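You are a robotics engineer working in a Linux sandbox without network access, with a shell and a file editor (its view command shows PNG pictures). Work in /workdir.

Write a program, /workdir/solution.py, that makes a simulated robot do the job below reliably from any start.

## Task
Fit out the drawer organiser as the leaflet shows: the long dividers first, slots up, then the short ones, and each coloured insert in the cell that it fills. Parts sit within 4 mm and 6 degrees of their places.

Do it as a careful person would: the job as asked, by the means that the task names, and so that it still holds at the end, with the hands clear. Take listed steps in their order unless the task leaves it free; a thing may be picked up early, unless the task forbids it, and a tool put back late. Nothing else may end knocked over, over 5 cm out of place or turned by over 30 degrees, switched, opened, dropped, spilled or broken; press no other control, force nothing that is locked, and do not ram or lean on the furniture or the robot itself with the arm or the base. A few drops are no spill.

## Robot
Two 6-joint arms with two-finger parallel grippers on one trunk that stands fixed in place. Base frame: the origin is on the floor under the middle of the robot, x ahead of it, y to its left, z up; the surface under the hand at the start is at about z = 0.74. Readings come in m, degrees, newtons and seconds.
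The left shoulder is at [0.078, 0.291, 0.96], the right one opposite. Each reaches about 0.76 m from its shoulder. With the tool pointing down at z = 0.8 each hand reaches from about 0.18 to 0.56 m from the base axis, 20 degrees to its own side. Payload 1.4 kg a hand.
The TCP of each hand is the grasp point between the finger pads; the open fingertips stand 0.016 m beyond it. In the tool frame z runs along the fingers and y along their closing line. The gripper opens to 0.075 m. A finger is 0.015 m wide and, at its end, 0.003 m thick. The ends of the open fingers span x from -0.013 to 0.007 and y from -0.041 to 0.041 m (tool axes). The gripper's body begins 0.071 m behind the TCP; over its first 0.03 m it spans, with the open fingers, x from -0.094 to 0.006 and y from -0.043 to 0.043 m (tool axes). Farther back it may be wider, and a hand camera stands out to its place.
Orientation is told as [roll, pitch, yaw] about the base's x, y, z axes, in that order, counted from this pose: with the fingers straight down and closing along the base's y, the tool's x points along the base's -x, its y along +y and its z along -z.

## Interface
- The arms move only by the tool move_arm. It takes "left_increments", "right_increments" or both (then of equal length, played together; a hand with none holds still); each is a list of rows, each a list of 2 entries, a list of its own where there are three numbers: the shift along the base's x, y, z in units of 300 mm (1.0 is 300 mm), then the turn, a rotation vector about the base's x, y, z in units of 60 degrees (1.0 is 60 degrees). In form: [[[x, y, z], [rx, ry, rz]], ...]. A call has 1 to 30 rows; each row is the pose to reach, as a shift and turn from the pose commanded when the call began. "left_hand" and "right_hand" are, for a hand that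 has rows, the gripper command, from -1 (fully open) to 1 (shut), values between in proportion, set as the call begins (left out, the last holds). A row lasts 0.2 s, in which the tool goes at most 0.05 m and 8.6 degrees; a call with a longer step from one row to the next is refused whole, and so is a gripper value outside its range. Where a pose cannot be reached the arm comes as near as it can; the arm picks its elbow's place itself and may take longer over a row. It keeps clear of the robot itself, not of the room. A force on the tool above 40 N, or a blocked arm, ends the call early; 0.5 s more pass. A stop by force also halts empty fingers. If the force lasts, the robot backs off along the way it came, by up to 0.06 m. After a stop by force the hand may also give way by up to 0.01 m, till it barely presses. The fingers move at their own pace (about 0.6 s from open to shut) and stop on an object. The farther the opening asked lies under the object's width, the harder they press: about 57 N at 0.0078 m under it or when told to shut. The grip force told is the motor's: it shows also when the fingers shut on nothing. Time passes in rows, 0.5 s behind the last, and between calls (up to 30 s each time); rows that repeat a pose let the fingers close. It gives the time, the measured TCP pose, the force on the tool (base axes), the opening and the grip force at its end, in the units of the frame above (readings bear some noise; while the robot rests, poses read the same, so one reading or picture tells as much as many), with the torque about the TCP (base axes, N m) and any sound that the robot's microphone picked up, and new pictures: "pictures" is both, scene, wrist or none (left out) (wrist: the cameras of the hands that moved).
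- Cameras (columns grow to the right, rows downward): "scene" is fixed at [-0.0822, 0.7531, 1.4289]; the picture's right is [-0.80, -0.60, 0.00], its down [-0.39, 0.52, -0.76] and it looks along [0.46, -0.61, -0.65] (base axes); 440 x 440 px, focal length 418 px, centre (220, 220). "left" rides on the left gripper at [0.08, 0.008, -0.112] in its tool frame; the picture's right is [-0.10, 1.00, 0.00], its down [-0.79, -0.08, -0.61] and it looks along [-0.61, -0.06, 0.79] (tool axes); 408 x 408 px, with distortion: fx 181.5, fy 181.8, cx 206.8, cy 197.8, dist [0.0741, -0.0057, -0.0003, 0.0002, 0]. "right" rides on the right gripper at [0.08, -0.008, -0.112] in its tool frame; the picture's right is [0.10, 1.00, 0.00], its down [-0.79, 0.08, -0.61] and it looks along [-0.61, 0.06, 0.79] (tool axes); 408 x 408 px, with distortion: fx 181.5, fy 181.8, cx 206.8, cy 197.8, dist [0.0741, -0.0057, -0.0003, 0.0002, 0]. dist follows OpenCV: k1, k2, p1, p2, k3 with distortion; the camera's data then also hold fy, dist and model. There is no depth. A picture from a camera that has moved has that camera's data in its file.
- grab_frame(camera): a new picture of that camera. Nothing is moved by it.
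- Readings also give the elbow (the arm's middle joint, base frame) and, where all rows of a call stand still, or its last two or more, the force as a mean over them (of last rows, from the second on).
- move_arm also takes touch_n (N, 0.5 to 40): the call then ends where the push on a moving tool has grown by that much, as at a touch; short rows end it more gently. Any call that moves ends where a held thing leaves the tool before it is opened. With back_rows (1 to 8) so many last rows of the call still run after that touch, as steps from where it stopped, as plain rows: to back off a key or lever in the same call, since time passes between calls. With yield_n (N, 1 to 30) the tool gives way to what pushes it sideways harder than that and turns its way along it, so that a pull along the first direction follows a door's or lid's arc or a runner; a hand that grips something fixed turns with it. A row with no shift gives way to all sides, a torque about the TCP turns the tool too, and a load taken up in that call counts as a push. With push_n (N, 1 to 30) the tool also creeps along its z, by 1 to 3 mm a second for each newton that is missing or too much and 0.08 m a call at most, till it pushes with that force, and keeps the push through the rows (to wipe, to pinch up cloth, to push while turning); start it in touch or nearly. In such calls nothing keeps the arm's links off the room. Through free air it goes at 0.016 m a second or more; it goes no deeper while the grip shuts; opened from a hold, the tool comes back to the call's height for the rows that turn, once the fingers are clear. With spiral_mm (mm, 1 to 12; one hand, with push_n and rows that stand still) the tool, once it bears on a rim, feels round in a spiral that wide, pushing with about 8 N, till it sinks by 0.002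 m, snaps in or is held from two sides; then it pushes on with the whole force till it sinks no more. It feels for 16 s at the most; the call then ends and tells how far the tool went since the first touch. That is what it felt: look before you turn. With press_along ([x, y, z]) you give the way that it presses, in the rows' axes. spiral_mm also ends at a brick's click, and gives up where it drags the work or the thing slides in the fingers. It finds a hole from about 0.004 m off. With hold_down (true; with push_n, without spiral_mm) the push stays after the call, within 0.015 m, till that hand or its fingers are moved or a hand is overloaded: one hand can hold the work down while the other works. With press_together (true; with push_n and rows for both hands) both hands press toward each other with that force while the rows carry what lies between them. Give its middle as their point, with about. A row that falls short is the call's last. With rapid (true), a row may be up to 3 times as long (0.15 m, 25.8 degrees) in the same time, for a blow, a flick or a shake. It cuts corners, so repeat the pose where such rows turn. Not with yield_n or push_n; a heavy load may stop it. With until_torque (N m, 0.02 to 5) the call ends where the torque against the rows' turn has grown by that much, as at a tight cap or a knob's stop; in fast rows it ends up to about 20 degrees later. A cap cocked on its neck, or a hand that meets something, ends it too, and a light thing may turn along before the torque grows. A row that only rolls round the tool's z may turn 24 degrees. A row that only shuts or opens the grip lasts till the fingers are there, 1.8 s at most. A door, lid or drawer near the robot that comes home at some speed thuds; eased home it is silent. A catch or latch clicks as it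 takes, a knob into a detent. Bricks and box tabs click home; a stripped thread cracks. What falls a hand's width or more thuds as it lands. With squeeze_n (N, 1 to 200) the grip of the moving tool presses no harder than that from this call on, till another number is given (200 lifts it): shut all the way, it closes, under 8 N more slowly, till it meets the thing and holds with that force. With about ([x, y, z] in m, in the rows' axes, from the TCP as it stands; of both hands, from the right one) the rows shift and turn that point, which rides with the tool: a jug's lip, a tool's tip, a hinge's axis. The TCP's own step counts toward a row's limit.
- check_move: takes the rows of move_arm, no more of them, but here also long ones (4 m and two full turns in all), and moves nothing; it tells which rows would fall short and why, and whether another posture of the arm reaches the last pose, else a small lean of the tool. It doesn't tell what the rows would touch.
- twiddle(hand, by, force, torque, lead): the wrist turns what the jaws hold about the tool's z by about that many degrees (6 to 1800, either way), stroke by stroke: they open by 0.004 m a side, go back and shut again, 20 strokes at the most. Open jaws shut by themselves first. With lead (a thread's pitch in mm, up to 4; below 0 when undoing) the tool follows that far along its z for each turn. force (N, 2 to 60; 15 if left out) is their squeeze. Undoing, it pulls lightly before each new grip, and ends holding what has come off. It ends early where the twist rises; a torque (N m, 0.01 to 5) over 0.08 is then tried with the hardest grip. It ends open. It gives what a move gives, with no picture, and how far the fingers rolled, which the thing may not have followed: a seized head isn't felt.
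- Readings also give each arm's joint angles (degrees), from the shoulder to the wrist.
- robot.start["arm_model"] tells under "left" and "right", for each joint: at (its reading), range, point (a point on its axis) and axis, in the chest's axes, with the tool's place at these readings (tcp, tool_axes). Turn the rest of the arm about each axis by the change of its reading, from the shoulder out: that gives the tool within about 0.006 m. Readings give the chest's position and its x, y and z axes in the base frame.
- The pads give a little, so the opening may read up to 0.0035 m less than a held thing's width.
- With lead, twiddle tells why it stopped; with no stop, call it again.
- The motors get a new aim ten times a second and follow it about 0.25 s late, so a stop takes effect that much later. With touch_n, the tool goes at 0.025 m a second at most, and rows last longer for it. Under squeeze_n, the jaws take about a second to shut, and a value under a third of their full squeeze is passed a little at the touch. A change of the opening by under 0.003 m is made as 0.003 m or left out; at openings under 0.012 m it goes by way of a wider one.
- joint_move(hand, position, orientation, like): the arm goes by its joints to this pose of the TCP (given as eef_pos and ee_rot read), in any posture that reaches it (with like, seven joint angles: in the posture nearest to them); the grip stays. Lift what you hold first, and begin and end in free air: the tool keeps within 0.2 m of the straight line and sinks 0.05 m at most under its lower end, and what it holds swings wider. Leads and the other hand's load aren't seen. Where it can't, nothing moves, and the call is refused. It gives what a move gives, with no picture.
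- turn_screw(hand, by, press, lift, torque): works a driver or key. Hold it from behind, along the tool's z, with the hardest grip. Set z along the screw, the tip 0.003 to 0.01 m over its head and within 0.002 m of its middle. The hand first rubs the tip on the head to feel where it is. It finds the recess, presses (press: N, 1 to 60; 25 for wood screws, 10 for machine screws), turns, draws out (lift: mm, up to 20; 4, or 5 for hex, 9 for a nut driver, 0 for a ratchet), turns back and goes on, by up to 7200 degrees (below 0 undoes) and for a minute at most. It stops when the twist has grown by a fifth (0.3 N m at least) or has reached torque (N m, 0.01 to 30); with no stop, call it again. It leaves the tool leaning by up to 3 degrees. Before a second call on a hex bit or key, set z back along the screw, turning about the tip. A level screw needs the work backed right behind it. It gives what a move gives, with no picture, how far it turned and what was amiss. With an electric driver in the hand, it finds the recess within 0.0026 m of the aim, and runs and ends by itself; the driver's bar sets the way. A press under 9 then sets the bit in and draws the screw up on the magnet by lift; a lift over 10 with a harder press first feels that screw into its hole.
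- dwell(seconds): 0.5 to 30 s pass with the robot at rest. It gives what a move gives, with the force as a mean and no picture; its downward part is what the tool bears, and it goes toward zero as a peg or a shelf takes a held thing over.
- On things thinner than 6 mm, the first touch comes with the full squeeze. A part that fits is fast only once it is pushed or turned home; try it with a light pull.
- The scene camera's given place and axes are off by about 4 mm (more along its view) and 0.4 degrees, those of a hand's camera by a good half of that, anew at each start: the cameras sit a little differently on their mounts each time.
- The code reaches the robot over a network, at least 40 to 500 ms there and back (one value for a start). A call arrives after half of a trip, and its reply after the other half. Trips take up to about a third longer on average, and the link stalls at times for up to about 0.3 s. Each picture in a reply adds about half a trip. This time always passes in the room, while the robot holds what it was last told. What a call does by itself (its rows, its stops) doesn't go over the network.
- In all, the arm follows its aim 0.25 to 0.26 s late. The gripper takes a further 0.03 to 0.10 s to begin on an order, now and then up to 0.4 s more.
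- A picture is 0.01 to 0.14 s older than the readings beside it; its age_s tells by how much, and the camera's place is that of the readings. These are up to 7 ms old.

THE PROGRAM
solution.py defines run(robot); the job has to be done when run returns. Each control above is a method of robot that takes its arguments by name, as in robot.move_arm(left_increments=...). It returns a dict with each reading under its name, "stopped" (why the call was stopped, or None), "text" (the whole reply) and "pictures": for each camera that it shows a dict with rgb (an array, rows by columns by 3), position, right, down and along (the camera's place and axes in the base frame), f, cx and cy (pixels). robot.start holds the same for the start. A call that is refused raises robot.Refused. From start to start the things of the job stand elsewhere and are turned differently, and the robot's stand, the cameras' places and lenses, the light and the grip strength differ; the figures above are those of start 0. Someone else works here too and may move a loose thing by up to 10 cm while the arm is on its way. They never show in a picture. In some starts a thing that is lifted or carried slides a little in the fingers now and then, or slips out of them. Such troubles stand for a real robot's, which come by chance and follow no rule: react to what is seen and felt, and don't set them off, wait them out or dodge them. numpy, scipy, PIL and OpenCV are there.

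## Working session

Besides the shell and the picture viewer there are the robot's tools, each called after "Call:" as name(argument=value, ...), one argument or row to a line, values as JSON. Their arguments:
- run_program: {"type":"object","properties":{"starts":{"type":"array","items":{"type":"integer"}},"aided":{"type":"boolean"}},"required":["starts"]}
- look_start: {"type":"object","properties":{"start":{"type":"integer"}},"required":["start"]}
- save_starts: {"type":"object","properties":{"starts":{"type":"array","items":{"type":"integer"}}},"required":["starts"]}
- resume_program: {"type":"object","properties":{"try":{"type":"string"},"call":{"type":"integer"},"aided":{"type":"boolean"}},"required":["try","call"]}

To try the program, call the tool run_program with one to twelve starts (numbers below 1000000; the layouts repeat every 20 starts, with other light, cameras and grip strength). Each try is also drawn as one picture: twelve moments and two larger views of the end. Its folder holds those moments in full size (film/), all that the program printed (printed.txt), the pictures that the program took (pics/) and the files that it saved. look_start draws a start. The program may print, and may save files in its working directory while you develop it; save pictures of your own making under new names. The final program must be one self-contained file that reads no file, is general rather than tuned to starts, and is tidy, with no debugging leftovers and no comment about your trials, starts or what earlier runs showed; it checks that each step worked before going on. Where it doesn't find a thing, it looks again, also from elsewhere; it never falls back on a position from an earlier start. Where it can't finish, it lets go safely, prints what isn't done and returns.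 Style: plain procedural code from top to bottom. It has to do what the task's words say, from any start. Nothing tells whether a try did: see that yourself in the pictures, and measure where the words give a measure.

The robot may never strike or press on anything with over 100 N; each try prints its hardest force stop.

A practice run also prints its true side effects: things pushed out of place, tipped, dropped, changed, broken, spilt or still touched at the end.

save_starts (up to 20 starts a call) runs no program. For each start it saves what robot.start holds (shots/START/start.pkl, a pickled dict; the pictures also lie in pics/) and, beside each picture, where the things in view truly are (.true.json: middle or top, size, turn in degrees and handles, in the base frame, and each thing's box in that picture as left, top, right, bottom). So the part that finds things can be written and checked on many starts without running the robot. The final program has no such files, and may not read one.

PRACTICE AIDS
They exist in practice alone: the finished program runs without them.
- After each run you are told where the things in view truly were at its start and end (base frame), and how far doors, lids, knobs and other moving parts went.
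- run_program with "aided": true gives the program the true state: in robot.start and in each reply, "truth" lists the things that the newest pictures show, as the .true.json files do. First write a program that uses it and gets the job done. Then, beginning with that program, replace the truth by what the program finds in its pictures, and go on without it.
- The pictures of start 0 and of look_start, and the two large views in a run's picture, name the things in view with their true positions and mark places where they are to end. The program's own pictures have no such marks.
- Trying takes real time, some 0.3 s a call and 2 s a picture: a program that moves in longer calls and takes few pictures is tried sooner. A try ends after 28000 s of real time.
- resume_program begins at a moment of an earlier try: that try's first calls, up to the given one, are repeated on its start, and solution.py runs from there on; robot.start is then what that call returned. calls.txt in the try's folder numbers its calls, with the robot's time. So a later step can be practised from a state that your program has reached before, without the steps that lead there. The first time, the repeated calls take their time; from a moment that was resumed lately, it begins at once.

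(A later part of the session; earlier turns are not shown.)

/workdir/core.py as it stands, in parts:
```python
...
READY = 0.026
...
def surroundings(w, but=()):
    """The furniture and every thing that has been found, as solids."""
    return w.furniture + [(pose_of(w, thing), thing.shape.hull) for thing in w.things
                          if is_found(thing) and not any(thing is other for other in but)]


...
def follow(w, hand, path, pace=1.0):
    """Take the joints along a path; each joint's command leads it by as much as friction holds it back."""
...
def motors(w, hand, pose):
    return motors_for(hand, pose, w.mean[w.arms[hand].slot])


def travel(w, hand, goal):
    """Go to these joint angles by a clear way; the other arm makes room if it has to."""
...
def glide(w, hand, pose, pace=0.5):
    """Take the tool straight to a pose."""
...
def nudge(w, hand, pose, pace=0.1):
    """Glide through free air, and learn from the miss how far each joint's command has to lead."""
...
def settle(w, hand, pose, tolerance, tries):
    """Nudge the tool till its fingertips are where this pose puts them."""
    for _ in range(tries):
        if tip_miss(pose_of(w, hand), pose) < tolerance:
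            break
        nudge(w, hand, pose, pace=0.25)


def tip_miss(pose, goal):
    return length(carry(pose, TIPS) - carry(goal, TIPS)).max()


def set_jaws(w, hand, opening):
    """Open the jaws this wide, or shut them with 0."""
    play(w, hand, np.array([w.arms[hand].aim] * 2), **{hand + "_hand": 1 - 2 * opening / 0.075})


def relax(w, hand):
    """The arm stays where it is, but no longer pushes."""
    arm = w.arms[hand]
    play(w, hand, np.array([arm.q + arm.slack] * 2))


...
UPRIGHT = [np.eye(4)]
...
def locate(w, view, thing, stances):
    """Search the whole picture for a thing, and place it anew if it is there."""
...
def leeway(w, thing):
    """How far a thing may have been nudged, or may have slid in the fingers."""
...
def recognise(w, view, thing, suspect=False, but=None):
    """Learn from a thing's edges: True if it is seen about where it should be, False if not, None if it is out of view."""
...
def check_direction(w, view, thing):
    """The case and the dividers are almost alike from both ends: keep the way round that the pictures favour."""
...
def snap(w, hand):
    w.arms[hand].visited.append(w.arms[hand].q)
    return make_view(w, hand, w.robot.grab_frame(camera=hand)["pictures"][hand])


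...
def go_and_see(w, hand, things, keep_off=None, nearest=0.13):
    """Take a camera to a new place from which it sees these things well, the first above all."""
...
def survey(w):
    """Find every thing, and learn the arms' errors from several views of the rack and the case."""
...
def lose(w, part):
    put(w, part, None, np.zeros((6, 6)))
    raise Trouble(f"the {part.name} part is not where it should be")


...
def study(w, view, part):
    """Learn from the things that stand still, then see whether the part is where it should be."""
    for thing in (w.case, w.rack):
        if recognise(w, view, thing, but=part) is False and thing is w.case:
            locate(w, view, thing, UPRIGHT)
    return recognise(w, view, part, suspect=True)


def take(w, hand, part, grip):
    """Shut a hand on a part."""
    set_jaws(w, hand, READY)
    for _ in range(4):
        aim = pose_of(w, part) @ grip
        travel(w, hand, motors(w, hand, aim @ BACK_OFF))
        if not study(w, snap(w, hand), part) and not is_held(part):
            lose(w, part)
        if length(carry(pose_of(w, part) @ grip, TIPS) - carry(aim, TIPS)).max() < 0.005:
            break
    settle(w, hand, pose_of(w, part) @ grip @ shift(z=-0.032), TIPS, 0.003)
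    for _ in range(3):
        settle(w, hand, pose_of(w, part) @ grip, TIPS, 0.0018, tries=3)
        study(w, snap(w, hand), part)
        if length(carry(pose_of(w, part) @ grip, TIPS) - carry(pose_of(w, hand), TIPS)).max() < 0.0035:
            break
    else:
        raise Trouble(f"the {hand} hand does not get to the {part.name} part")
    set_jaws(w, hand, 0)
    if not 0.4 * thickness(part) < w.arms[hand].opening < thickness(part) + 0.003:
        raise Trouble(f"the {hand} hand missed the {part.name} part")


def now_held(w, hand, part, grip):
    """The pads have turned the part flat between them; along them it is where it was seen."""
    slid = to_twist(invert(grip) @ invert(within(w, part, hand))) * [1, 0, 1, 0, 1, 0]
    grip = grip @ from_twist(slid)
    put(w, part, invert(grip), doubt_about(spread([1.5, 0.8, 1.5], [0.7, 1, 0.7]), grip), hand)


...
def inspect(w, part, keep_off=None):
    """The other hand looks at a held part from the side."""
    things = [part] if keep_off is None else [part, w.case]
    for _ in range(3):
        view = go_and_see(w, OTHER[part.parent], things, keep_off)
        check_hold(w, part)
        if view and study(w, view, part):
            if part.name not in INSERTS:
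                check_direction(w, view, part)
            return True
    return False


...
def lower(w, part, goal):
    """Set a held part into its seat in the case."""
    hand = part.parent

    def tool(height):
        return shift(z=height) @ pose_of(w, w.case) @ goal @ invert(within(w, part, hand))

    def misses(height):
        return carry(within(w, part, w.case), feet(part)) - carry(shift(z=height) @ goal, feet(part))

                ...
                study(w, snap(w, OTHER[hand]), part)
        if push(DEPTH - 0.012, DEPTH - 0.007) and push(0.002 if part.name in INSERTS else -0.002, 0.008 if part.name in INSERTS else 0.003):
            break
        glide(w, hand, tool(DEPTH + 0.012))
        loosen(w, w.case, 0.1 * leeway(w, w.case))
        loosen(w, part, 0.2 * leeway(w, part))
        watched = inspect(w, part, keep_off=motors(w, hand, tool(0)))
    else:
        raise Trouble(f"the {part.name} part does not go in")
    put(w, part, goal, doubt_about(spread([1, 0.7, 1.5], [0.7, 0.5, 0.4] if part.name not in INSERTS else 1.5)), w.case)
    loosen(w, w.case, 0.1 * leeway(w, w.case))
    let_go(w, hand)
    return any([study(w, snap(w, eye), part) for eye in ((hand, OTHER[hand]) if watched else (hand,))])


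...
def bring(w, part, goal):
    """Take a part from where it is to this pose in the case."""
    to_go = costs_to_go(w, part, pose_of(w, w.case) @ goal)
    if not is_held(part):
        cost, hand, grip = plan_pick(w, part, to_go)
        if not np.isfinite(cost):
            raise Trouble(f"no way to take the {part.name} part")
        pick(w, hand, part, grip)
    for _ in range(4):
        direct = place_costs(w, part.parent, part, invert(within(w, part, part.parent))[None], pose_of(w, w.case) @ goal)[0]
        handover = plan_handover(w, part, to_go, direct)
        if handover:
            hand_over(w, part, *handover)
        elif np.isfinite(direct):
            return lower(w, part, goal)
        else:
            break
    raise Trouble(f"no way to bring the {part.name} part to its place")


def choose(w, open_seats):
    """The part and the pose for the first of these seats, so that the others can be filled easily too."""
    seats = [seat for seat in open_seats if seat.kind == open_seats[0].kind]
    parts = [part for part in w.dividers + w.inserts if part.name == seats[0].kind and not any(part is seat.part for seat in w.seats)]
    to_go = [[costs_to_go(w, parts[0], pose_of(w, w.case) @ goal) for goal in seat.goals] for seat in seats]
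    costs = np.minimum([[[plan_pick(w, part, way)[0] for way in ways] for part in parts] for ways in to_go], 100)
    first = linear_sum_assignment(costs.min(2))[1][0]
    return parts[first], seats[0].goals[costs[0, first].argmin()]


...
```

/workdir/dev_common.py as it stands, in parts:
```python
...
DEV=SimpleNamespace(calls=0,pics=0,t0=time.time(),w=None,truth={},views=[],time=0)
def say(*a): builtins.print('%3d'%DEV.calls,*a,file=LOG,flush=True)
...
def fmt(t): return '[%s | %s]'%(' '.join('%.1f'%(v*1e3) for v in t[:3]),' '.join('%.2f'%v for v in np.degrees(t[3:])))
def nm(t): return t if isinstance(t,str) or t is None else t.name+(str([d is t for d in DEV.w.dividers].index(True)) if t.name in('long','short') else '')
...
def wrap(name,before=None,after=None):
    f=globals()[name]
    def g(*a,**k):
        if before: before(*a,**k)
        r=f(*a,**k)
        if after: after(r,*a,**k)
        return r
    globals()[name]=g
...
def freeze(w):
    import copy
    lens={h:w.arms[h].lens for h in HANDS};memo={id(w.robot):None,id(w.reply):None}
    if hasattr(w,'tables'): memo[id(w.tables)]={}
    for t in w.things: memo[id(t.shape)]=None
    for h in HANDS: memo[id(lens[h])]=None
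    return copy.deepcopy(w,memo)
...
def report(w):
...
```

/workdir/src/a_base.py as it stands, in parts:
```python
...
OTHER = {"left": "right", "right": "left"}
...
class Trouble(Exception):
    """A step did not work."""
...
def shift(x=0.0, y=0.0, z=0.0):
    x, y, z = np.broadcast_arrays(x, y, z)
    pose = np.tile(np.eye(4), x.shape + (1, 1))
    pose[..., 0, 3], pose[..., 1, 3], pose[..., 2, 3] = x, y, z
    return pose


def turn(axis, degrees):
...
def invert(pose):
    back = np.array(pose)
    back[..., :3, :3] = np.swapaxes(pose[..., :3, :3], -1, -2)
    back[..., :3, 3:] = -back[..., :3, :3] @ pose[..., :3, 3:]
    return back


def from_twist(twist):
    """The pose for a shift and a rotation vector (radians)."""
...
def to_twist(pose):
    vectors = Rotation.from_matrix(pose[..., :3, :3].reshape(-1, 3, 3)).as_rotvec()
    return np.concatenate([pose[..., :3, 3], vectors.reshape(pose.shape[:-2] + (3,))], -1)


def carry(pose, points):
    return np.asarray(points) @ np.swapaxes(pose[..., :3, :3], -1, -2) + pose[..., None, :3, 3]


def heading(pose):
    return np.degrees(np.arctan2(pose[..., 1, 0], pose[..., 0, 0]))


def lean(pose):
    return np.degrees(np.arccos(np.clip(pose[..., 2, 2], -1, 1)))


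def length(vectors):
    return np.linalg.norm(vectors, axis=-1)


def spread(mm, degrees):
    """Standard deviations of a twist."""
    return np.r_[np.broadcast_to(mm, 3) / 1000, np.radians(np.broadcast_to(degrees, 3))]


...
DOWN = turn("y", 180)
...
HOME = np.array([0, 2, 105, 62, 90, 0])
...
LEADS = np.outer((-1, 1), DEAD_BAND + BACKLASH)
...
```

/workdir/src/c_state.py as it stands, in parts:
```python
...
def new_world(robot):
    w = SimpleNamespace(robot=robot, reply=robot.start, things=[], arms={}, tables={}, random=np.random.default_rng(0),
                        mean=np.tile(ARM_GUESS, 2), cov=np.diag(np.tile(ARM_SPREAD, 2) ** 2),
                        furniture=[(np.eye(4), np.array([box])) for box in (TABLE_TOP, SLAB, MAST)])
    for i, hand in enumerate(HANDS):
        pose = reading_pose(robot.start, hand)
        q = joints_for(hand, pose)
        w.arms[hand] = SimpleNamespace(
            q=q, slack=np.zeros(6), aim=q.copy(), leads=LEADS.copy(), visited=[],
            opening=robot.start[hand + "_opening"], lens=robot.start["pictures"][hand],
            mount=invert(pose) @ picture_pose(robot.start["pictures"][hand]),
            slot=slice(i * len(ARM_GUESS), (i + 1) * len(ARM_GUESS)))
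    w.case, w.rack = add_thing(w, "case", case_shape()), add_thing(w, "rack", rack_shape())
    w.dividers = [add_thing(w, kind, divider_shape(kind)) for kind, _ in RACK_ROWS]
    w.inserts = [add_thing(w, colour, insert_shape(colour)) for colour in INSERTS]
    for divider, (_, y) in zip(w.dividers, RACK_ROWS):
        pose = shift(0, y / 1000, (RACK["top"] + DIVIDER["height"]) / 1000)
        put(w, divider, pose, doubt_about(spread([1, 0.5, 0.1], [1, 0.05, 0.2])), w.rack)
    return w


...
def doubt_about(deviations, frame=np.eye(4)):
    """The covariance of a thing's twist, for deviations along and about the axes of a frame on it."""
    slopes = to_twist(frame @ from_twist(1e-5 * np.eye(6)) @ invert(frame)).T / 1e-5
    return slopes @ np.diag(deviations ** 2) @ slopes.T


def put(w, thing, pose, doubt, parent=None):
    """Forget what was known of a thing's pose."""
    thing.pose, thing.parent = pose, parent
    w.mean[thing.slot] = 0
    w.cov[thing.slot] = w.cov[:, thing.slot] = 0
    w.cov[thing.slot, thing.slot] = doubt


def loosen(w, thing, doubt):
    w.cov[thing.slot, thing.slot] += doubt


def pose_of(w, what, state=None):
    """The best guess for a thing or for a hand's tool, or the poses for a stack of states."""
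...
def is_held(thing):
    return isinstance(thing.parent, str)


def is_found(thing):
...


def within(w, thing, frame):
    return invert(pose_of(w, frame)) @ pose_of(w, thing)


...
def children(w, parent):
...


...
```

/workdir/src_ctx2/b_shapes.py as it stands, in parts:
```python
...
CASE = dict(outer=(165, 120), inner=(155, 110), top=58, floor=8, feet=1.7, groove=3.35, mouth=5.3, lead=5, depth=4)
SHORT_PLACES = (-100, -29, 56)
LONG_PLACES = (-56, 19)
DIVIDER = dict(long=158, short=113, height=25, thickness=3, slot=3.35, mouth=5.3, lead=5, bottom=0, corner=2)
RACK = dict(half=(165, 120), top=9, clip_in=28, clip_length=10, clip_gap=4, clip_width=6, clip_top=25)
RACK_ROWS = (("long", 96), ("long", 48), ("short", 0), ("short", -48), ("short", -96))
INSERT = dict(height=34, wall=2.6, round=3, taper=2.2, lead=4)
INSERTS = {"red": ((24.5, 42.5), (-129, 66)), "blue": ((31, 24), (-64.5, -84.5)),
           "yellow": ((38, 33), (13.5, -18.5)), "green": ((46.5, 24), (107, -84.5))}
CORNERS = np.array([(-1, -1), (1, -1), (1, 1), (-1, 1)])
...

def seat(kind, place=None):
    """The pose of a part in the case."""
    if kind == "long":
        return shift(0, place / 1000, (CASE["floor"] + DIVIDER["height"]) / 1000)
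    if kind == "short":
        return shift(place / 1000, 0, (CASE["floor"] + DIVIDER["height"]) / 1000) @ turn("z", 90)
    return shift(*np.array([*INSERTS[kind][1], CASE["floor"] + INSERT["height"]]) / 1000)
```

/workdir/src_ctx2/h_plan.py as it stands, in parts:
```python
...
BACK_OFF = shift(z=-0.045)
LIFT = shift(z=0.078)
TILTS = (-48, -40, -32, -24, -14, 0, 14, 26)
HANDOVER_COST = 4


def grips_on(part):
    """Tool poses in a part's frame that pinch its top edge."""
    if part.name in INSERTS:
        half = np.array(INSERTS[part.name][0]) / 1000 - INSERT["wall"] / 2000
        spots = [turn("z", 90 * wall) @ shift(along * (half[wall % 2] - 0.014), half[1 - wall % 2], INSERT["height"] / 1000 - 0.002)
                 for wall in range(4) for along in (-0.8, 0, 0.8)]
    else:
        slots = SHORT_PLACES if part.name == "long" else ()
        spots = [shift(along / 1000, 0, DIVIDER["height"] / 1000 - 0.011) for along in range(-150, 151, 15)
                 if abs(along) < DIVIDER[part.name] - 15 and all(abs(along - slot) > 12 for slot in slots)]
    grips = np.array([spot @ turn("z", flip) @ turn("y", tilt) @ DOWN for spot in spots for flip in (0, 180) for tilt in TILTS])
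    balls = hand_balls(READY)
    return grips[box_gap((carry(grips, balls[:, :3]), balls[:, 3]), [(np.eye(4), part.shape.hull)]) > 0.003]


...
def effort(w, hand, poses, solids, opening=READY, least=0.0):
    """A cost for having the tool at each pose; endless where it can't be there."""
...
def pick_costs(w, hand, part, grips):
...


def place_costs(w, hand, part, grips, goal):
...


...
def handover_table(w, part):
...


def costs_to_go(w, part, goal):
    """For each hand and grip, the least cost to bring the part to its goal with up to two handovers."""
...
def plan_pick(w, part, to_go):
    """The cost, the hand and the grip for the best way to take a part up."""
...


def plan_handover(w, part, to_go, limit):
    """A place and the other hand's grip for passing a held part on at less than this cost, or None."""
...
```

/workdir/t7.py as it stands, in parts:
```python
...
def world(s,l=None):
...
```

```bash
cd /workdir && python3 - <<'EOF'
p='src/h_plan.py';s=open(p).read()
s=s.replace('''                 for wall in range(4) for along in (-0.8, 0, 0.8)]
    else:
''','''                 for wall in range(4) for along in (-0.8, 0, 0.8)]
    elif part.name == "case":
        half = np.add(CASE["outer"], CASE["inner"]) / 2000
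        spots = [turn("z", 90 * wall) @ shift(along / 1000, half[1 - wall % 2], CASE["top"] / 1000 - 0.008)
                 for wall in range(4) for along in range(-75, 76, 15)]
    else:
''')
s+='''def plan_drag(w, step):
    """The cost, the hand and the grip for the best way to drag the case by this much."""
    grips, before = grips_on(w.case), pose_of(w, w.case)
    after, riders = shift(*step) @ before, [w.case] + children(w, w.case)
    off_line = length(np.cross(grips[:, :3, 3] * [1, 1, 0] @ before[:3, :3].T, step / length(step)))
    solids = surroundings(w, but=riders) + [(after @ within(w, part, w.case), part.shape.hull) for part in riders[1:]]
    costs = np.array([pick_costs(w, hand, w.case, grips) + (off_line / 0.03) ** 2 + (lean(grips @ DOWN) / 30) ** 2
                      + sum(effort(w, hand, at, solids) for at in (after @ grips, after @ grips @ BACK_OFF)) for hand in HANDS])
    hand, grip = np.unravel_index(costs.argmin(), costs.shape)
    return costs.min(), HANDS[hand], grips[grip]


def plan_pull(w, seats):
    """How far the case has to come toward the robot for the hands to reach all these seats."""
    home, worst = w.case.pose, []
    for pull in PULLS:
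        w.case.pose = shift(-pull) @ home
        worst.append(max(min(place_costs(w, hand, part, handover_table(w, part).grips, pose_of(w, w.case) @ seat.goals[0]).min()
                             for hand in HANDS for part in w.kinds[seat.kind][:1]) for seat in seats))
        if worst[-1] < (1.7 if pull else 4):
            break
    w.case.pose = home
    return PULLS[np.argmin(worst)]


'''
s=s.replace("HANDOVER_COST = 4\n","HANDOVER_COST = 4\nPULLS = (0, 0.03, 0.04, 0.05, 0.06, 0.08, 0.1, 0.125, 0.15)\n")
open(p,'w').write(s)
p='src/c_state.py';s=open(p).read()
s=s.replace('''    for divider, (_, y) in zip(w.dividers, RACK_ROWS):
''','''    w.kinds = {kind: [part for part in w.things if part.name == kind] for kind in ("long", "short", *INSERTS)}
    w.seats = [SimpleNamespace(kind=kind, goals=[seat_pose(kind, place)])
               for kind, places in (("long", LONG_PLACES), ("short", SHORT_PLACES)) for place in places]
    w.seats += [SimpleNamespace(kind=colour, goals=[seat_pose(colour), seat_pose(colour) @ turn("z", 180)]) for colour in INSERTS]
    for divider, (_, y) in zip(w.dividers, RACK_ROWS):
''')
s=s.replace("tables={}, random","tables={}, pulled=0.0, random")
open(p,'w').write(s)
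p='src/b_shapes.py';s=open(p).read()
s=s.replace("def seat(kind","def seat_pose(kind")
open(p,'w').write(s)
for p in ('t7.py','t8.py'):
    s=open(p).read().replace('@seat(','@seat_pose(').replace(',seat(',',seat_pose(');open(p,'w').write(s)
EOF
cat > src/i_work.py <<'EOF'
# ---------------------------------------------------------------- handling the parts

DEPTH = (CASE["top"] - CASE["floor"]) / 1000
NARROW = 0.016


def thickness(part):
    if part.name == "case":
        return (CASE["outer"][0] - CASE["inner"][0]) / 1000
    return (INSERT["wall"] if part.name in INSERTS else 2 * DIVIDER["thickness"]) / 1000


def corners(part):
    """The four lower corners of a part, then the four upper ones."""
    return np.array([(*corner, z) for z in part.shape.bounds[:, 2] for corner in CORNERS * part.shape.bounds[1, :2]])


def lose(w, part):
    put(w, part, None, np.zeros((6, 6)))
    raise Trouble(f"the {part.name} part is not where it should be")


def grips_it(w, hand, part):
    return 0.4 * thickness(part) < w.arms[hand].opening < thickness(part) + 0.003


def check_hold(w, part):
    if not grips_it(w, part.parent, part):
        lose(w, part)


def study(w, view, part):
    """Learn from the things that stand still, then see whether the part is where it should be."""
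    for thing in (w.case, w.rack):
        if thing is not part and recognise(w, view, thing, but=part) is False and thing is w.case:
            locate(w, view, thing, UPRIGHT)
    return recognise(w, view, part, suspect=True)


def take(w, hand, part, grip):
    """Shut a hand on a part."""
    set_jaws(w, hand, READY)
    for _ in range(4):
        aim = pose_of(w, part) @ grip
        travel(w, hand, motors(w, hand, aim @ BACK_OFF))
        if not study(w, snap(w, hand), part) and not is_held(part):
            lose(w, part)
        if tip_miss(pose_of(w, part) @ grip, aim) < 0.005:
            break
    settle(w, hand, pose_of(w, part) @ grip @ shift(z=-0.032), 0.004, tries=4)
    for _ in range(3):
        settle(w, hand, pose_of(w, part) @ grip, 0.002, tries=3)
        study(w, snap(w, hand), part)
        if tip_miss(pose_of(w, hand), pose_of(w, part) @ grip) < 0.0035:
            break
    else:
        raise Trouble(f"the {hand} hand does not get to the {part.name} part")
    set_jaws(w, hand, 0)
    if not grips_it(w, hand, part):
        raise Trouble(f"the {hand} hand missed the {part.name} part")


def now_held(w, hand, part, grip):
    """The pads have turned the part flat between them; along them it is where it was seen."""
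    slid = to_twist(invert(grip) @ invert(within(w, part, hand))) * [1, 0, 1, 0, 1, 0]
    grip = grip @ from_twist(slid)
    put(w, part, invert(grip), doubt_about(spread([1.5, 0.8, 1.5], [0.7, 1, 0.7]), grip), hand)


def let_go(w, hand, opening=NARROW):
    relax(w, hand)
    set_jaws(w, hand, opening)
    w.arms[hand].leads = LEADS.copy()
    glide(w, hand, pose_of(w, hand) @ BACK_OFF)


def pick(w, hand, part, grip):
    take(w, hand, part, grip)
    above = LIFT @ pose_of(w, hand)
    now_held(w, hand, part, grip)
    glide(w, hand, above)
    check_hold(w, part)
    study(w, snap(w, hand), part)


def inspect(w, part, keep_off=None):
    """The other hand looks at a held part from the side."""
    things = [part] if keep_off is None else [part, w.case]
    for _ in range(3):
        view = go_and_see(w, OTHER[part.parent], things, keep_off)
        check_hold(w, part)
        if view and study(w, view, part):
            if part.name not in INSERTS:
                check_direction(w, view, part)
            return True
    return False


def hand_over(w, part, place, grip):
    giver, taker = part.parent, OTHER[part.parent]
    travel(w, giver, motors(w, giver, place @ invert(within(w, part, giver))))
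    inspect(w, part)
    study(w, snap(w, giver), part)
    take(w, taker, part, grip)
    now_held(w, taker, part, grip)
    let_go(w, giver, READY)
    check_hold(w, part)


def lower(w, part, goal):
    """Set a held part into its seat in the case."""
    hand, feet = part.parent, corners(part)[:4]
    bottom, near_enough = (0.002, 0.008) if part.name in INSERTS else (-0.002, 0.003)

    def tool(height):
        return shift(z=height) @ pose_of(w, w.case) @ goal @ invert(within(w, part, hand))

    def offsets():
        return carry(invert(goal) @ within(w, part, w.case), feet) - feet

    def look():
        check_hold(w, part)
        for eye in eyes:
            study(w, snap(w, eye), part)

    def lined_up(tolerance):
        for heights in ((0.021, 0.014), (0.009, 0.004)):
            for height in heights:
                nudge(w, hand, tool(DEPTH + height))
            look()
        return (np.abs(offsets()[:, :2]) < np.add(tolerance, 0.001 if part.name in INSERTS else [0.0005, 0])).all()

    def goes_down(heights, enough, pace):
        for height in heights:
            glide(w, hand, tool(height), pace)
            if offsets()[:, 2].max() < enough:
                break
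        look()
        return offsets()[:, 2].max() < enough + 0.001

    travel(w, hand, motors(w, hand, tool(LIFT[2, 3])))
    for attempt in range(8):
        if attempt % 2 == 0:
            eyes = [hand, OTHER[hand]] if inspect(w, part, keep_off=motors(w, hand, tool(0))) else [hand]
        if (lined_up(0.0014 + 0.0002 * attempt) and goes_down([DEPTH - 0.011, DEPTH - 0.015], DEPTH - 0.006, 0.1)
                and goes_down(bottom - np.array([0, 0.006, 0.014]), near_enough, 0.2)):
            break
        glide(w, hand, tool(LIFT[2, 3]), pace=0.3)
    else:
        raise Trouble(f"the {part.name} part does not go in")
    put(w, part, goal, doubt_about(spread(1, 1) if part.name in INSERTS else spread([0.6, 0.25, 0.2], [0.4, 0.1, 0.1])), w.case)
    loosen(w, w.case, 0.05 * leeway(w, w.case))
    let_go(w, hand)
    study(w, snap(w, eyes[-1]), part)


def bring(w, part, goal):
    """Take a part from where it is to this pose in the case."""
    to_go = costs_to_go(w, part, pose_of(w, w.case) @ goal)
    if not is_held(part):
        cost, hand, grip = plan_pick(w, part, to_go)
        if not np.isfinite(cost):
            raise Trouble(f"no way to take the {part.name} part")
        pick(w, hand, part, grip)
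    for _ in range(4):
        direct = place_costs(w, part.parent, part, invert(within(w, part, part.parent))[None], pose_of(w, w.case) @ goal)[0]
        handover = plan_handover(w, part, to_go, direct)
        if handover:
            hand_over(w, part, *handover)
        elif np.isfinite(direct):
            return lower(w, part, goal)
        else:
            break
    raise Trouble(f"no way to bring the {part.name} part to its place")


def drag_case(w, pull):
    """Pinch a wall of the case and slide it toward the robot, or away from it."""
    cost, hand, grip = plan_drag(w, np.array([-pull, 0, 0]))
    if not np.isfinite(cost):
        raise Trouble("no way to take hold of the case")
    take(w, hand, w.case, grip)
    arm, start = w.arms[hand], pose_of(w, hand)
    goal, extra = motors(w, hand, shift(-pull) @ start), np.zeros(6)
    for _ in range(6):
        follow(w, hand, [goal + extra], pace=0.2)
        gone = pose_of(w, hand)[:3, 3] - start[:3, 3]
        if abs(gone[0] + pull) < 0.004 or abs(gone[0]) > abs(pull):
            break
        extra = np.clip(extra + 0.7 * (goal - arm.q), -5, 5)
    w.pulled -= gone[0]
    w.case.pose = shift(*gone[:2]) @ w.case.pose
    loosen(w, w.case, leeway(w, w.case))
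    let_go(w, hand, READY)
    study(w, snap(w, hand), w.case)
    for _ in range(2):
        view = go_and_see(w, hand, [w.case])
        if view:
            study(w, view, w.case)
    travel(w, hand, HOME)


# ---------------------------------------------------------------- the job

def occupant(w, seat):
    """The part that sits in a seat, or None."""
    for part in w.kinds[seat.kind]:
        if part.parent is w.case and is_found(part):
            at = carry(within(w, part, w.case), corners(part))
            if any(np.abs(at - carry(goal, corners(part))).max() < 0.004 for goal in seat.goals):
                return part
    return None


def choose(w, open_seats):
    """The part and the pose for the first of these seats, so that the others can be filled easily too."""
    seats = [seat for seat in open_seats if seat.kind == open_seats[0].kind]
    parts = [part for part in w.kinds[seats[0].kind] if not any(part is occupant(w, seat) for seat in w.seats)]
    parts = [part for part in parts if is_held(part)] or parts
    if is_held(parts[0]):
        return parts[0], seats[0].goals[0]
    to_go = [[costs_to_go(w, parts[0], pose_of(w, w.case) @ goal) for goal in seat.goals] for seat in seats]
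    costs = np.minimum([[[plan_pick(w, part, way)[0] for way in ways] for part in parts] for ways in to_go], 100)
    first = linear_sum_assignment(costs.min(2))[1][0]
    return parts[first], seats[0].goals[costs[0, first].argmin()]


def run(robot):
    w = new_world(robot)
    survey(w)
    for _ in range(12):
        open_seats = [seat for seat in w.seats if occupant(w, seat) is None]
        if not open_seats:
            break
        pull = plan_pull(w, open_seats)
        if pull:
            drag_case(w, pull)
        bring(w, *choose(w, open_seats))
    if w.pulled > 0.04:
        drag_case(w, 0.03 - w.pulled)
    for hand in HANDS:
        travel(w, hand, HOME)
    print([occupant(w, seat) is not None for seat in w.seats])


EOF
cat > dev_run.py <<'EOF'
def gdesc(g):
    x=-g[:3,0];return '%d,%d,%d/%s%d'%(g[0,3]*1e3,g[1,3]*1e3,g[2,3]*1e3,'%d:'%np.degrees(np.arctan2(x[1],x[0])),-np.degrees(np.arcsin(x[2])))
wrap('take',before=lambda w,h,p,g:say('TAKE',h,nm(p),gdesc(g)),after=lambda r,w,h,p,g:say('  shut',w.arms[h].opening))
wrap('hand_over',before=lambda w,p,pl,g:say('HANDOVER',nm(p),pl[:3,3],'hd %.0f lean %.0f'%(heading(pl),lean(pl))))
wrap('drag_case',before=lambda w,p:say('DRAG',p),after=lambda r,w,p:say('DRAGGED',w.pulled))
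wrap('lower',before=lambda w,p,g:say('LOWER',nm(p),p.parent,gdesc(invert(within(w,p,p.parent))),g[:2,3]*1e3) or setattr(DEV,'low',(p,g)),after=lambda r,w,p,g:say('LOWERED',fmt(to_twist(invert(g)@within(w,p,w.case)))) or setattr(DEV,'low',None))
def _feet(w,tag):
    if getattr(DEV,'low',None) and is_held(DEV.low[0]):
        p,g=DEV.low;h=p.parent;F=corners(p)[:4];m=(carry(invert(g)@within(w,p,w.case),F)-F)*1e3
        say('  feet',tag,'%.1f %.1f %.1f | %.1f %.1f %.1f'%(*m[0],*m[2]),*(('F',DEV.reply[h+'_ft_force'],'lead',(w.arms[h].aim-w.arms[h].q).round(1)) if tag=='move' else ()))
wrap('glide',after=lambda r,w,*a,**k:_feet(w,'move'))
wrap('study',after=lambda r,w,v,p:_feet(w,'seen '+v.hand[0]))
_run=run
def run(robot):
    try: _run(robot)
    except Exception: say(traceback.format_exc(limit=-5))
    report(DEV.w);pickle.dump(freeze(DEV.w),open('world.pkl','wb'))
EOF
python3 build.py dev_common.py dev_run.py && python3 - <<'EOF'
from t7 import *
for s in (2,6,10,17,3):
    w=world(s);t0=time.time();p=plan_pull(w,w.seats);print(s,p,time.time()-t0)
    if p:
        c,h,g=plan_drag(w,np.array([-p,0,0]));print(c,h,gdesc(g))
EOF
```

```text
2 0.06 10.192373275756836
0.007547744132779987 right -160,0/90:0
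6 0.05 10.07055139541626
0.03082073536091011 left 160,-15/89:0
10 0.03 9.281687498092651
0.021129972910803593 right -160,-14/90:0
17 0.03 9.465254306793213
0.236061167239157 left 0,-115/0:-14
3 0 9.30516767501831
```

Call:
run_program(
  starts=[3,2,0,1],
  aided=true,
)

```text
start 3: the program ran to its end; ended at 279 s after 176 calls; force stops 0; side effects: none; picture: runs/012_start3/film.png
truly, at the start (base frame, m): bamboo case middle [0.414, -0.024, 0.769], turned -92.0 degrees; long divider middle [0.399, 0.408, 0.774], turned 7.0 degrees; long divider middle [0.405, 0.361, 0.774], turned -173.0 degrees; short divider middle [0.41, 0.313, 0.774], turned 7.0 degrees; short divider middle [0.416, 0.265, 0.774], turned 7.0 degrees; short divider middle [0.421, 0.218, 0.774], turned -173.0 degrees; red insert middle [0.407, -0.355, 0.783], turned -172.0 degrees; yellow insert middle [0.538, -0.363, 0.783], turned 46.0 degrees; green insert middle [0.288, -0.454, 0.778], turned -56.0 degrees; blue insert middle [0.512, -0.259, 0.783], turned -17.0 degrees; bin board middle [0.444, -0.374, 0.744], turned -80.0 degrees; divider board middle [0.41, 0.313, 0.752], turned -83.0 degrees
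truly, at the end (base frame, m): bamboo case middle [0.414, -0.024, 0.769], turned -92.0 degrees; long divider middle [0.358, -0.022, 0.773], turned -92.0 degrees; long divider middle [0.433, -0.025, 0.773], turned -92.0 degrees; short divider middle [0.416, 0.005, 0.773], turned -2.0 degrees; short divider middle [0.417, 0.076, 0.773], turned -2.0 degrees; short divider middle [0.422, 0.216, 0.774], turned -173.0 degrees; red insert middle [0.407, -0.355, 0.783], turned -172.0 degrees; yellow insert middle [0.538, -0.363, 0.783], turned 46.0 degrees; green insert middle [0.288, -0.454, 0.778], turned -56.0 degrees; blue insert middle [0.512, -0.259, 0.783], turned -17.0 degrees; divider board middle [0.41, 0.312, 0.752], turned -83.0 degrees; bin board middle [0.444, -0.374, 0.744], turned -80.0 degrees; leaflet middle [0.715, -0.03, 0.873], turned -86.0 degrees

start 2: the program ran to its end; ended at 190 s after 109 calls; force stops 0; side effects: do long0 is still touched; picture: runs/012_start2/film.png
truly, at the start (base frame, m): bamboo case middle [0.572, -0.169, 0.769], turned 0.0 degrees; long divider middle [0.536, 0.314, 0.774], turned 3.0 degrees; long divider middle [0.539, 0.267, 0.774], turned -177.0 degrees; short divider middle [0.541, 0.219, 0.774], turned 3.0 degrees; short divider middle [0.544, 0.171, 0.774], turned 3.0 degrees; short divider middle [0.546, 0.123, 0.774], turned -177.0 degrees; red insert middle [0.545, -0.407, 0.783], turned 73.0 degrees; yellow insert middle [0.687, -0.519, 0.783], turned 128.0 degrees; green insert middle [0.451, -0.551, 0.783], turned -21.0 degrees; blue insert middle [0.675, -0.422, 0.783], turned 12.0 degrees; divider board middle [0.541, 0.219, 0.752], turned -87.0 degrees
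truly, at the end (base frame, m): bamboo case middle [0.515, -0.164, 0.769], turned 1.0 degrees; long divider middle [0.545, -0.095, 0.849], turned 2.0 degrees; long divider middle [0.517, -0.22, 0.773], turned 1.0 degrees; short divider middle [0.541, 0.219, 0.774], turned 3.0 degrees; short divider middle [0.544, 0.171, 0.774], turned 3.0 degrees; short divider middle [0.546, 0.123, 0.774], turned -177.0 degrees; red insert middle [0.545, -0.407, 0.783], turned 73.0 degrees; yellow insert middle [0.687, -0.519, 0.783], turned 128.0 degrees; green insert middle [0.451, -0.551, 0.783], turned -21.0 degrees; blue insert middle [0.675, -0.422, 0.783], turned 12.0 degrees; bin board middle [0.575, -0.498, 0.744], turned -94.0 degrees; divider board middle [0.541, 0.218, 0.752], turned -87.0 degrees; leaflet middle [0.872, -0.108, 0.873], turned -92.0 degrees

start 0: the program ran to its end; ended at 89 s after 42 calls; force stops 0; side effects: none; picture: runs/012_start0/film.png
truly, at the start (base frame, m): bamboo case middle [0.383, 0.053, 0.769], turned -89.0 degrees; long divider middle [0.437, 0.495, 0.774], turned -9.0 degrees; long divider middle [0.429, 0.447, 0.774], turned 171.0 degrees; short divider middle [0.421, 0.4, 0.774], turned -9.0 degrees; short divider middle [0.413, 0.353, 0.774], turned -9.0 degrees; short divider middle [0.405, 0.305, 0.774], turned 171.0 degrees; red insert middle [0.388, -0.225, 0.783], turned -133.0 degrees; yellow insert middle [0.538, -0.366, 0.783], turned 140.0 degrees; green insert middle [0.381, -0.341, 0.783], turned 123.0 degrees; blue insert middle [0.565, -0.217, 0.78], turned 82.0 degrees; bin board middle [0.424, -0.25, 0.744], turned -92.0 degrees; divider board middle [0.421, 0.4, 0.752], turned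 -99.0 degrees; leaflet middle [0.722, 0.057, 0.873], turned -90.0 degrees
truly, at the end (base frame, m): bamboo case middle [0.383, 0.053, 0.769], turned -89.0 degrees; long divider middle [0.437, 0.495, 0.774], turned -9.0 degrees; long divider middle [0.426, 0.448, 0.774], turned 170.0 degrees; short divider middle [0.421, 0.4, 0.774], turned -9.0 degrees; short divider middle [0.413, 0.353, 0.774], turned -9.0 degrees; short divider middle [0.405, 0.305, 0.774], turned 171.0 degrees; red insert middle [0.388, -0.225, 0.783], turned -133.0 degrees; yellow insert middle [0.538, -0.366, 0.783], turned 140.0 degrees; green insert middle [0.381, -0.341, 0.783], turned 123.0 degrees; blue insert middle [0.565, -0.217, 0.78], turned 82.0 degrees; divider board middle [0.421, 0.4, 0.752], turned -99.0 degrees; bin board middle [0.424, -0.25, 0.744], turned -92.0 degrees

start 1: the program ran to its end; ended at 80 s after 31 calls; force stops 0; side effects: none; picture: runs/012_start1/film.png
truly, at the start (base frame, m): bamboo case middle [0.466, -0.138, 0.769], turned -94.0 degrees; long divider middle [0.428, 0.293, 0.774], turned -5.0 degrees; long divider middle [0.423, 0.245, 0.774], turned 175.0 degrees; short divider middle [0.419, 0.198, 0.774], turned -5.0 degrees; short divider middle [0.415, 0.15, 0.774], turned -5.0 degrees; short divider middle [0.411, 0.102, 0.774], turned 175.0 degrees; red insert middle [0.376, -0.394, 0.783], turned 109.0 degrees; yellow insert middle [0.553, -0.573, 0.783], turned 104.0 degrees; green insert middle [0.417, -0.522, 0.783], turned -68.0 degrees; blue insert middle [0.488, -0.384, 0.783], turned -75.0 degrees; divider board middle [0.419, 0.198, 0.752], turned -95.0 degrees; bin board middle [0.444, -0.481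, 0.744], turned -81.0 degrees
truly, at the end (base frame, m): bamboo case middle [0.466, -0.138, 0.769], turned -94.0 degrees; long divider middle [0.428, 0.293, 0.774], turned -5.0 degrees; long divider middle [0.423, 0.245, 0.774], turned 175.0 degrees; short divider middle [0.419, 0.198, 0.774], turned -5.0 degrees; short divider middle [0.415, 0.15, 0.774], turned -5.0 degrees; short divider middle [0.411, 0.102, 0.774], turned 175.0 degrees; red insert middle [0.376, -0.394, 0.783], turned 109.0 degrees; yellow insert middle [0.553, -0.573, 0.783], turned 104.0 degrees; green insert middle [0.417, -0.522, 0.783], turned -68.0 degrees; blue insert middle [0.488, -0.384, 0.783], turned -75.0 degrees; divider board middle [0.419, 0.198, 0.752], turned -95.0 degrees; bin board middle [0.444, -0.481, 0.744], turned -81.0 degrees; leaflet middle [0.721, -0.145, 0.873], turned -93.0 degrees
```

```bash
cd /workdir; for s in 0 1; do grep -v -e learn -e snap -e votes -e ' true ' runs/012_start$s/log.txt | cut -c1-200 | head -50|grep -v -e '^ *[0-9]* left' -e '^ *[0-9]* right' -e leaflet; echo; done; grep -v -e learn -e snap -e votes -e locate -e ' true ' runs/012_start3/log.txt | cut -c1-160 | head -130
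```

```text
  6     locate rack True
  6     locate case True
  9     locate red True
  9     locate blue False
  9     locate yellow True
  9     locate green True
 11     locate blue True
 30 TAKE left long1 135,0,14/180:-48
 41   shut 0.0052
 42   TEXT stopped in row 7 (left hand): the held thing left the tool; the commanded pose is now the measured one stopped in row 7 (left hand): the held thing left the tool; the commanded pose is now 
 42 Traceback (most recent call last):
  File "solution.py", line 1426, in bring
    pick(w, hand, part, grip)
    ~~~~^^^^^^^^^^^^^^^^^^^^^
  File "solution.py", line 1343, in pick
    glide(w, hand, above)
    ~~~~~^^^^^^^^^^^^^^^^
  File "solution.py", line 1539, in g
    r=f(*a,**k)
  File "solution.py", line 873, in glide
    follow(w, hand, path, pace)
    ~~~~~~^^^^^^^^^^^^^^^^^^^^^
  File "solution.py", line 849, in follow
    raise Trouble(f"the {hand} arm was stopped")
<run_path>.Trouble: the left arm was stopped

 42 real time 84 cpu 26

  6     locate rack True
  6     locate case True
  9     NOT SEEN case
  9     NOT SEEN rack
  9     locate red True
  9     locate blue True
  9     locate yellow True
  9     locate green True
 12     NOT SEEN case
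 12     NOT SEEN rack
 12     NOT SEEN red
 12     NOT SEEN blue
 12     NOT SEEN yellow
 12     NOT SEEN green
 14     NOT SEEN case
 14     NOT SEEN rack
 14     NOT SEEN red
 14     NOT SEEN blue
 14     NOT SEEN yellow
 14     NOT SEEN green
 16     NOT SEEN case
 16     NOT SEEN rack
 18     NOT SEEN case
 18     NOT SEEN rack
 20     NOT SEEN case
 20     NOT SEEN rack
 23     NOT SEEN case
 23     NOT SEEN rack
 25     NOT SEEN case
 25     NOT SEEN rack
 27     NOT SEEN case
 27     NOT SEEN rack
 28 DRAG 0.08
 28 TAKE left case -75,115,50/0:-14
 31     NOT SEEN rack
 31     NOT SEEN case
 31 Traceback (most recent call last):
  File "solution.py", line 1539, in g
    r=f(*a,**k)
  File "solution.py", line 1444, in drag_case
    take(w, hand, w.case, grip)
    ~~~~^^^^^^^^^^^^^^^^^^^^^^^
  File "solution.py", line 1539, in g
    r=f(*a,**k)
  File "solution.py", line 1309, in take
    lose(w, part)
    ~~~~^^^^^^^^^
  File "solution.py", line 1282, in lose
    raise Trouble(f"the {part.name} part is not where it should be")
<run_path>.Trouble: the case part is not where it should be

 21     NOT SEEN yellow
 37 TAKE left long0 0,0,14/0:-14
 45   shut 0.0052
 47 LOWER long0 left 2,0,14/0:-14 [  0. -56.]
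 50   feet seen r -2.5 -1.1 73.6 | -2.5 -2.0 71.8
 51   feet move -1.2 0.1 70.4 | -1.2 -1.0 69.0 F [-0.6, 0.8, 0.3] lead [ 0.2  0.3 -0.1 -0.6  0.4  0.5]
 52   feet move -0.1 -0.9 60.4 | -0.1 -1.4 59.5 F [-2.6, 3.4, -0.2] lead [ 0.1  0.4 -0.2 -0.2 -0.3  0.4]
 53   feet seen l -0.7 -1.0 60.6 | -0.7 -1.0 59.6
 54   feet seen r -0.6 -0.9 60.8 | -0.6 -0.8 60.0
 55   feet move 0.2 -1.1 59.2 | 0.1 0.8 58.6 F [-1.0, 0.8, 1.5] lead [ 0.1  0.2  0.3 -0.7  0.5  0.1]
 56   feet move 0.3 0.4 56.6 | 0.3 1.2 55.5 F [-1.8, 2.2, 1.0] lead [ 0.1  0.4  1.  -1.4  0.4 -0.4]
 57   feet seen l 0.1 0.4 56.5 | 0.1 1.2 55.4
 58   feet seen r 0.1 0.5 56.6 | 0.1 1.3 55.5
 59   feet move 2.7 0.2 42.3 | 2.6 1.8 45.7 F [0.5, -0.2, 5.1] lead [ 0.2  1.   0.8 -1.1  0.6 -0.6]
 60   feet move 2.9 0.6 37.5 | 2.8 2.0 42.1 F [1.0, -0.7, 3.4] lead [ 0.2  1.3  0.2 -0.4  0.5 -0.7]
 61   feet seen l 4.1 0.2 30.0 | 3.5 2.5 47.4
 62   feet seen r 5.2 -0.8 28.9 | 4.4 1.8 51.1
 63   feet move -0.6 -2.0 74.7 | -0.6 -3.1 74.8 F [-2.3, 2.5, -3.1] lead [ 0.1  0.7 -1.5  1.3  0.6 -0.2]
 64   feet move 1.7 1.3 72.2 | 1.7 0.6 73.8 F [-2.5, 2.3, -0.8] lead [-0.2  0.7 -0.2 -0.8  0.4 -0.2]
 65   feet move 1.0 0.5 62.5 | 1.0 0.0 63.2 F [-5.1, 4.7, 0.8] lead [-0.3  0.5  0.4 -0.5  0.4 -0.3]
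 66   feet seen l 0.7 1.4 62.5 | 0.7 0.9 63.2
 67   feet seen r 0.5 1.8 62.8 | 0.5 0.5 63.3
 68   feet move 0.8 -0.2 59.0 | 0.8 0.0 59.4 F [0.0, -0.7, 1.3] lead [-0.3  0.5  0.6 -0.7 -0.3  0.4]
 69   feet move 0.4 -0.8 54.1 | 0.3 0.2 54.1 F [4.2, -4.6, 1.5] lead [-0.2  0.5  0.6 -0.7 -0.4 -0.5]
 70   feet seen l -0.1 -0.7 53.6 | -0.1 0.3 53.3
 71   feet seen r -0.2 -0.4 53.9 | -0.2 0.1 53.4
 72   feet move -0.2 -1.0 39.5 | -0.2 -0.4 39.1 F [0.9, -1.3, 2.0] lead [-0.2  0.4  0.7 -0.9 -0.3 -0.4]
 73   feet seen l -0.3 -0.5 39.4 | -0.4 0.2 39.3
 74   feet seen r -0.3 -0.2 39.6 | -0.4 0.1 39.4
 75   feet move 0.2 -0.4 1.5 | 0.2 -0.4 1.3 F [7.2, -7.2, 3.6] lead [ 0.2  0.8  0.8 -1.2  0.4  0.4]
 76   feet seen l -0.2 -0.2 1.1 | -0.2 0.1 0.8
 77   feet seen r -0.1 -1.5 1.3 | -0.1 -0.5 0.9
 81 LOWERED [-1.0 -0.1 0.2 | -0.07 0.09 0.00]
 81 TAKE left long1 -75,0,14/180:0
 88   shut 0.0052
 90 LOWER long1 left -75,0,14/-179:0 [ 0. 19.]
 93   feet seen r -3.6 -1.2 77.0 | -3.7 -1.5 67.3
 94   feet move -0.7 -1.0 70.3 | -0.8 -0.4 66.1 F [4.6, -3.3, 0.8] lead [-0.4 -1.   0.8 -1.  -1.  -0.6]
 95   feet move -3.8 -4.1 57.3 | -3.9 -2.2 54.0 F [-0.9, -0.7, 1.1] lead [-0.1  0.3 -0.1 -0.6 -0.8 -0.6]
 96   feet seen l -4.1 -2.6 57.1 | -4.2 -2.0 54.1
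 97   feet seen r -3.5 -2.4 57.1 | -3.5 -2.4 54.6
 98   feet move -1.7 -2.2 57.1 | -1.8 -0.1 55.9 F [-3.6, 2.2, -2.0] lead [ 0.2 -1.1 -0.1 -0.8 -0.7  0.1]
 99   feet move 0.8 -0.6 54.4 | 0.8 -0.7 54.7 F [0.6, 0.2, 1.4] lead [ 0.1  0.7  0.2 -0.7 -0.7 -0.6]
100   feet seen l -0.2 0.3 54.4 | -0.2 -0.2 54.4
101   feet seen r -0.0 0.4 54.2 | -0.0 -0.4 54.2
102   feet move 0.7 -1.0 39.9 | 0.7 -1.2 40.6 F [0.9, -0.1, 2.8] lead [ 0.1  1.1 -0.2 -0.4 -0.7  0.2]
103   feet seen l 0.2 -0.3 39.8 | 0.2 -0.1 40.7
104   feet seen r 1.1 -0.2 39.4 | 1.2 -1.1 41.9
105   feet move 1.6 0.1 1.2 | 1.6 -1.6 0.7 F [-1.7, 1.5, 2.3] lead [ 0.   1.2  0.1 -0.6  0.3  0.2]
106   feet seen l 1.2 0.7 1.2 | 1.2 -1.0 0.7
107   feet seen r 1.3 0.6 1.2 | 1.3 -1.0 0.6
111 LOWERED [0.3 0.2 0.1 | -0.11 0.07 -0.05]
111 TAKE left short3 -15,0,14/0:-14
118   shut 0.005
120 LOWER short3 left -15,0,14/0:-14 [-100.    0.]
123   feet seen r -2.8 0.1 74.5 | -2.7 -1.1 73.9
124   feet move -1.6 -0.2 71.2 | -1.5 -0.6 70.9 F [-0.2, -1.3, 1.7] lead [-0.5  0.8  0.2 -0.7 -0.5  0.2]
125   feet move 0.5 0.3 63.7 | 0.5 0.9 63.4 F [-3.9, 2.4, 2.6] lead [-0.3  0.6  0.4 -0.8 -0.5  0.2]
126   feet seen l 1.7 -0.5 63.2 | 1.7 0.2 63.3
127   feet seen r 0.3 -0.9 64.2 | 0.2 0.3 64.7
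128   feet move 0.6 0.4 59.0 | 0.6 0.3 58.9 F [-1.5, 1.8, 1.3] lead [-0.2  0.5  0.6 -0.7 -0.5 -0.5]
129   feet move -0.6 0.8 54.3 | -0.6 1.5 52.9 F [0.1, 0.1, 2.1] lead [-0.2  0.4  0.6 -0.9 -0.3  0.2]
130   feet seen l 0.4 0.6 53.7 | 0.4 0.6 52.9
131   feet seen r 0.4 0.5 53.8 | 0.4 0.7 52.6
132   feet move -1.6 0.6 40.5 | -1.7 1.0 40.9 F [0.8, -0.1, 3.4] lead [ 0.1  1.1  0.  -0.5  0.4  0.1]
133   feet seen l -1.1 -0.1 40.3 | -1.1 -0.1 41.2
134   feet seen r -1.1 -0.1 40.5 | -1.1 -0.0 41.1
135   feet move -0.8 0.5 1.3 | -0.8 0.5 0.5 F [-0.6, 0.4, 2.9] lead [ 0.1  0.8  0.9 -1.5  0.3  0.2]
136   feet seen l -0.3 -0.1 1.2 | -0.3 -0.2 0.9
137   feet seen r -0.3 -0.1 1.2 | -0.3 -0.2 0.9
141 LOWERED [0.0 0.2 0.2 | -0.07 -0.01 -0.01]
141 TAKE left short2 -15,0,14/0:-14
149   shut 0.005
151 LOWER short2 left -15,0,12/0:-13 [-29.   0.]
154   feet seen r 0.3 -2.6 76.7 | 0.3 -3.1 76.5
155   feet move -0.3 -0.1 70.2 | -0.3 0.8 69.8 F [1.4, -1.8, 1.3] lead [-0.1  0.3  0.1 -0.3  0.4  0.1]
156   feet move -0.8 -0.6 65.1 | -0.9 -0.2 64.3 F [1.0, -0.9, 2.6] lead [ 0.1  0.6  0.4 -0.8  0.4 -0.5]
157   feet seen l -0.1 -0.6 65.1 | -0.1 -0.4 64.6
158   feet seen r -0.3 -0.6 65.4 | -0.3 -0.3 64.4
159   feet move 0.5 -1.0 60.9 | 0.5 -0.7 60.4 F [0.5, 0.6, 2.1] lead [ 0.2  0.5  0.9 -1.   0.6 -0.4]
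160   feet move -0.9 -0.5 53.9 | -0.9 -0.1 52.7 F [0.6, 0.4, 2.0] lead [ 0.1  0.4  0.8 -1.   0.7 -0.5]
161   feet seen l -0.3 -0.4 53.6 | -0.3 -0.3 52.5
162   feet seen r -0.3 -0.4 53.6 | -0.3 -0.3 52.5
163   feet move 0.7 0.7 41.0 | 0.7 0.7 40.6 F [0.0, -0.4, 1.9] lead [ 0.2  0.5  1.  -1.2  0.7 -0.3]
164   feet seen l 0.4 0.4 41.1 | 0.4 -0.2 40.6
165   feet seen r 0.4 0.4 41.2 | 0.4 -0.2 40.6
166   feet move -0.3 -0.6 -0.0 | -0.3 -0.5 -0.2 F [0.3, -0.2, 3.2] lead [ 0.1  0.6  1.1 -1.3  0.6  0.2]
167   feet seen l 0.3 -0.5 0.1 | 0.3 -0.1 0.1
168   feet seen r 0.3 -0.5 0.1 | 0.3 -0.1 0.1
172 LOWERED [0.3 -0.0 -0.0 | -0.00 -0.02 0.01]
172 TAKE left short4 75,0,14/180:-40
176   TEXT None left hand out of reach, approached as far as the arm can: row 1 (row 1: the arm would meet the robot's body; short by 0.007 m and 2.0 degrees)
176 Traceback (most recent call last):
  File "solution.py", line 890, in settle
    nudge(w, hand, pose, pace=0.25)
    ~~~~~^^^^^^^^^^^^^^^^^^^^^^^^^^
  File "solution.py", line 880, in nudge
    glide(w, hand, pose, pace)
    ~~~~~^^^^^^^^^^^^^^^^^^^^^
  File "solution.py", line 1539, in g
    r=f(*a,**k)
  File "solution.py", line 873, in glide
    follow(w, hand, path, pace)
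    ~~~~~~^^^^^^^^^^^^^^^^^^^^^
  File "solution.py", line 849, in follow
    raise Trouble(f"the {hand} arm was stopped")
<run_path>.Trouble: the left arm was stopped

176 leaflet [{'name': 'leaflet', 'centre': [0.715, -0.03, 0.873], 'size': [0.42, 0.193, 0.265], 'yaw': -86.0, 'tilt': 0, 'foot_top_z': [0.74, 1.005]}] [{'name':
176 left [-0.26  0.61 -0.21 -0.02 -0.53  2.31  2.74  0.6  -2.73  0.3  -1.29  0.44  0.12 -3.14  0.07 -0.11  0.07  0.04  0.04  0.66  0.78]
176 right [-0.44  0.05  0.74 -1.73 -0.85 -0.33 -2.86 -0.55 -1.22  0.05 -1.02 -0.32 -0.46  0.99 -0.3  -0.13 -0.13  0.05 -0.02  0.5   0.44]
176 real time 276 cpu 49
```

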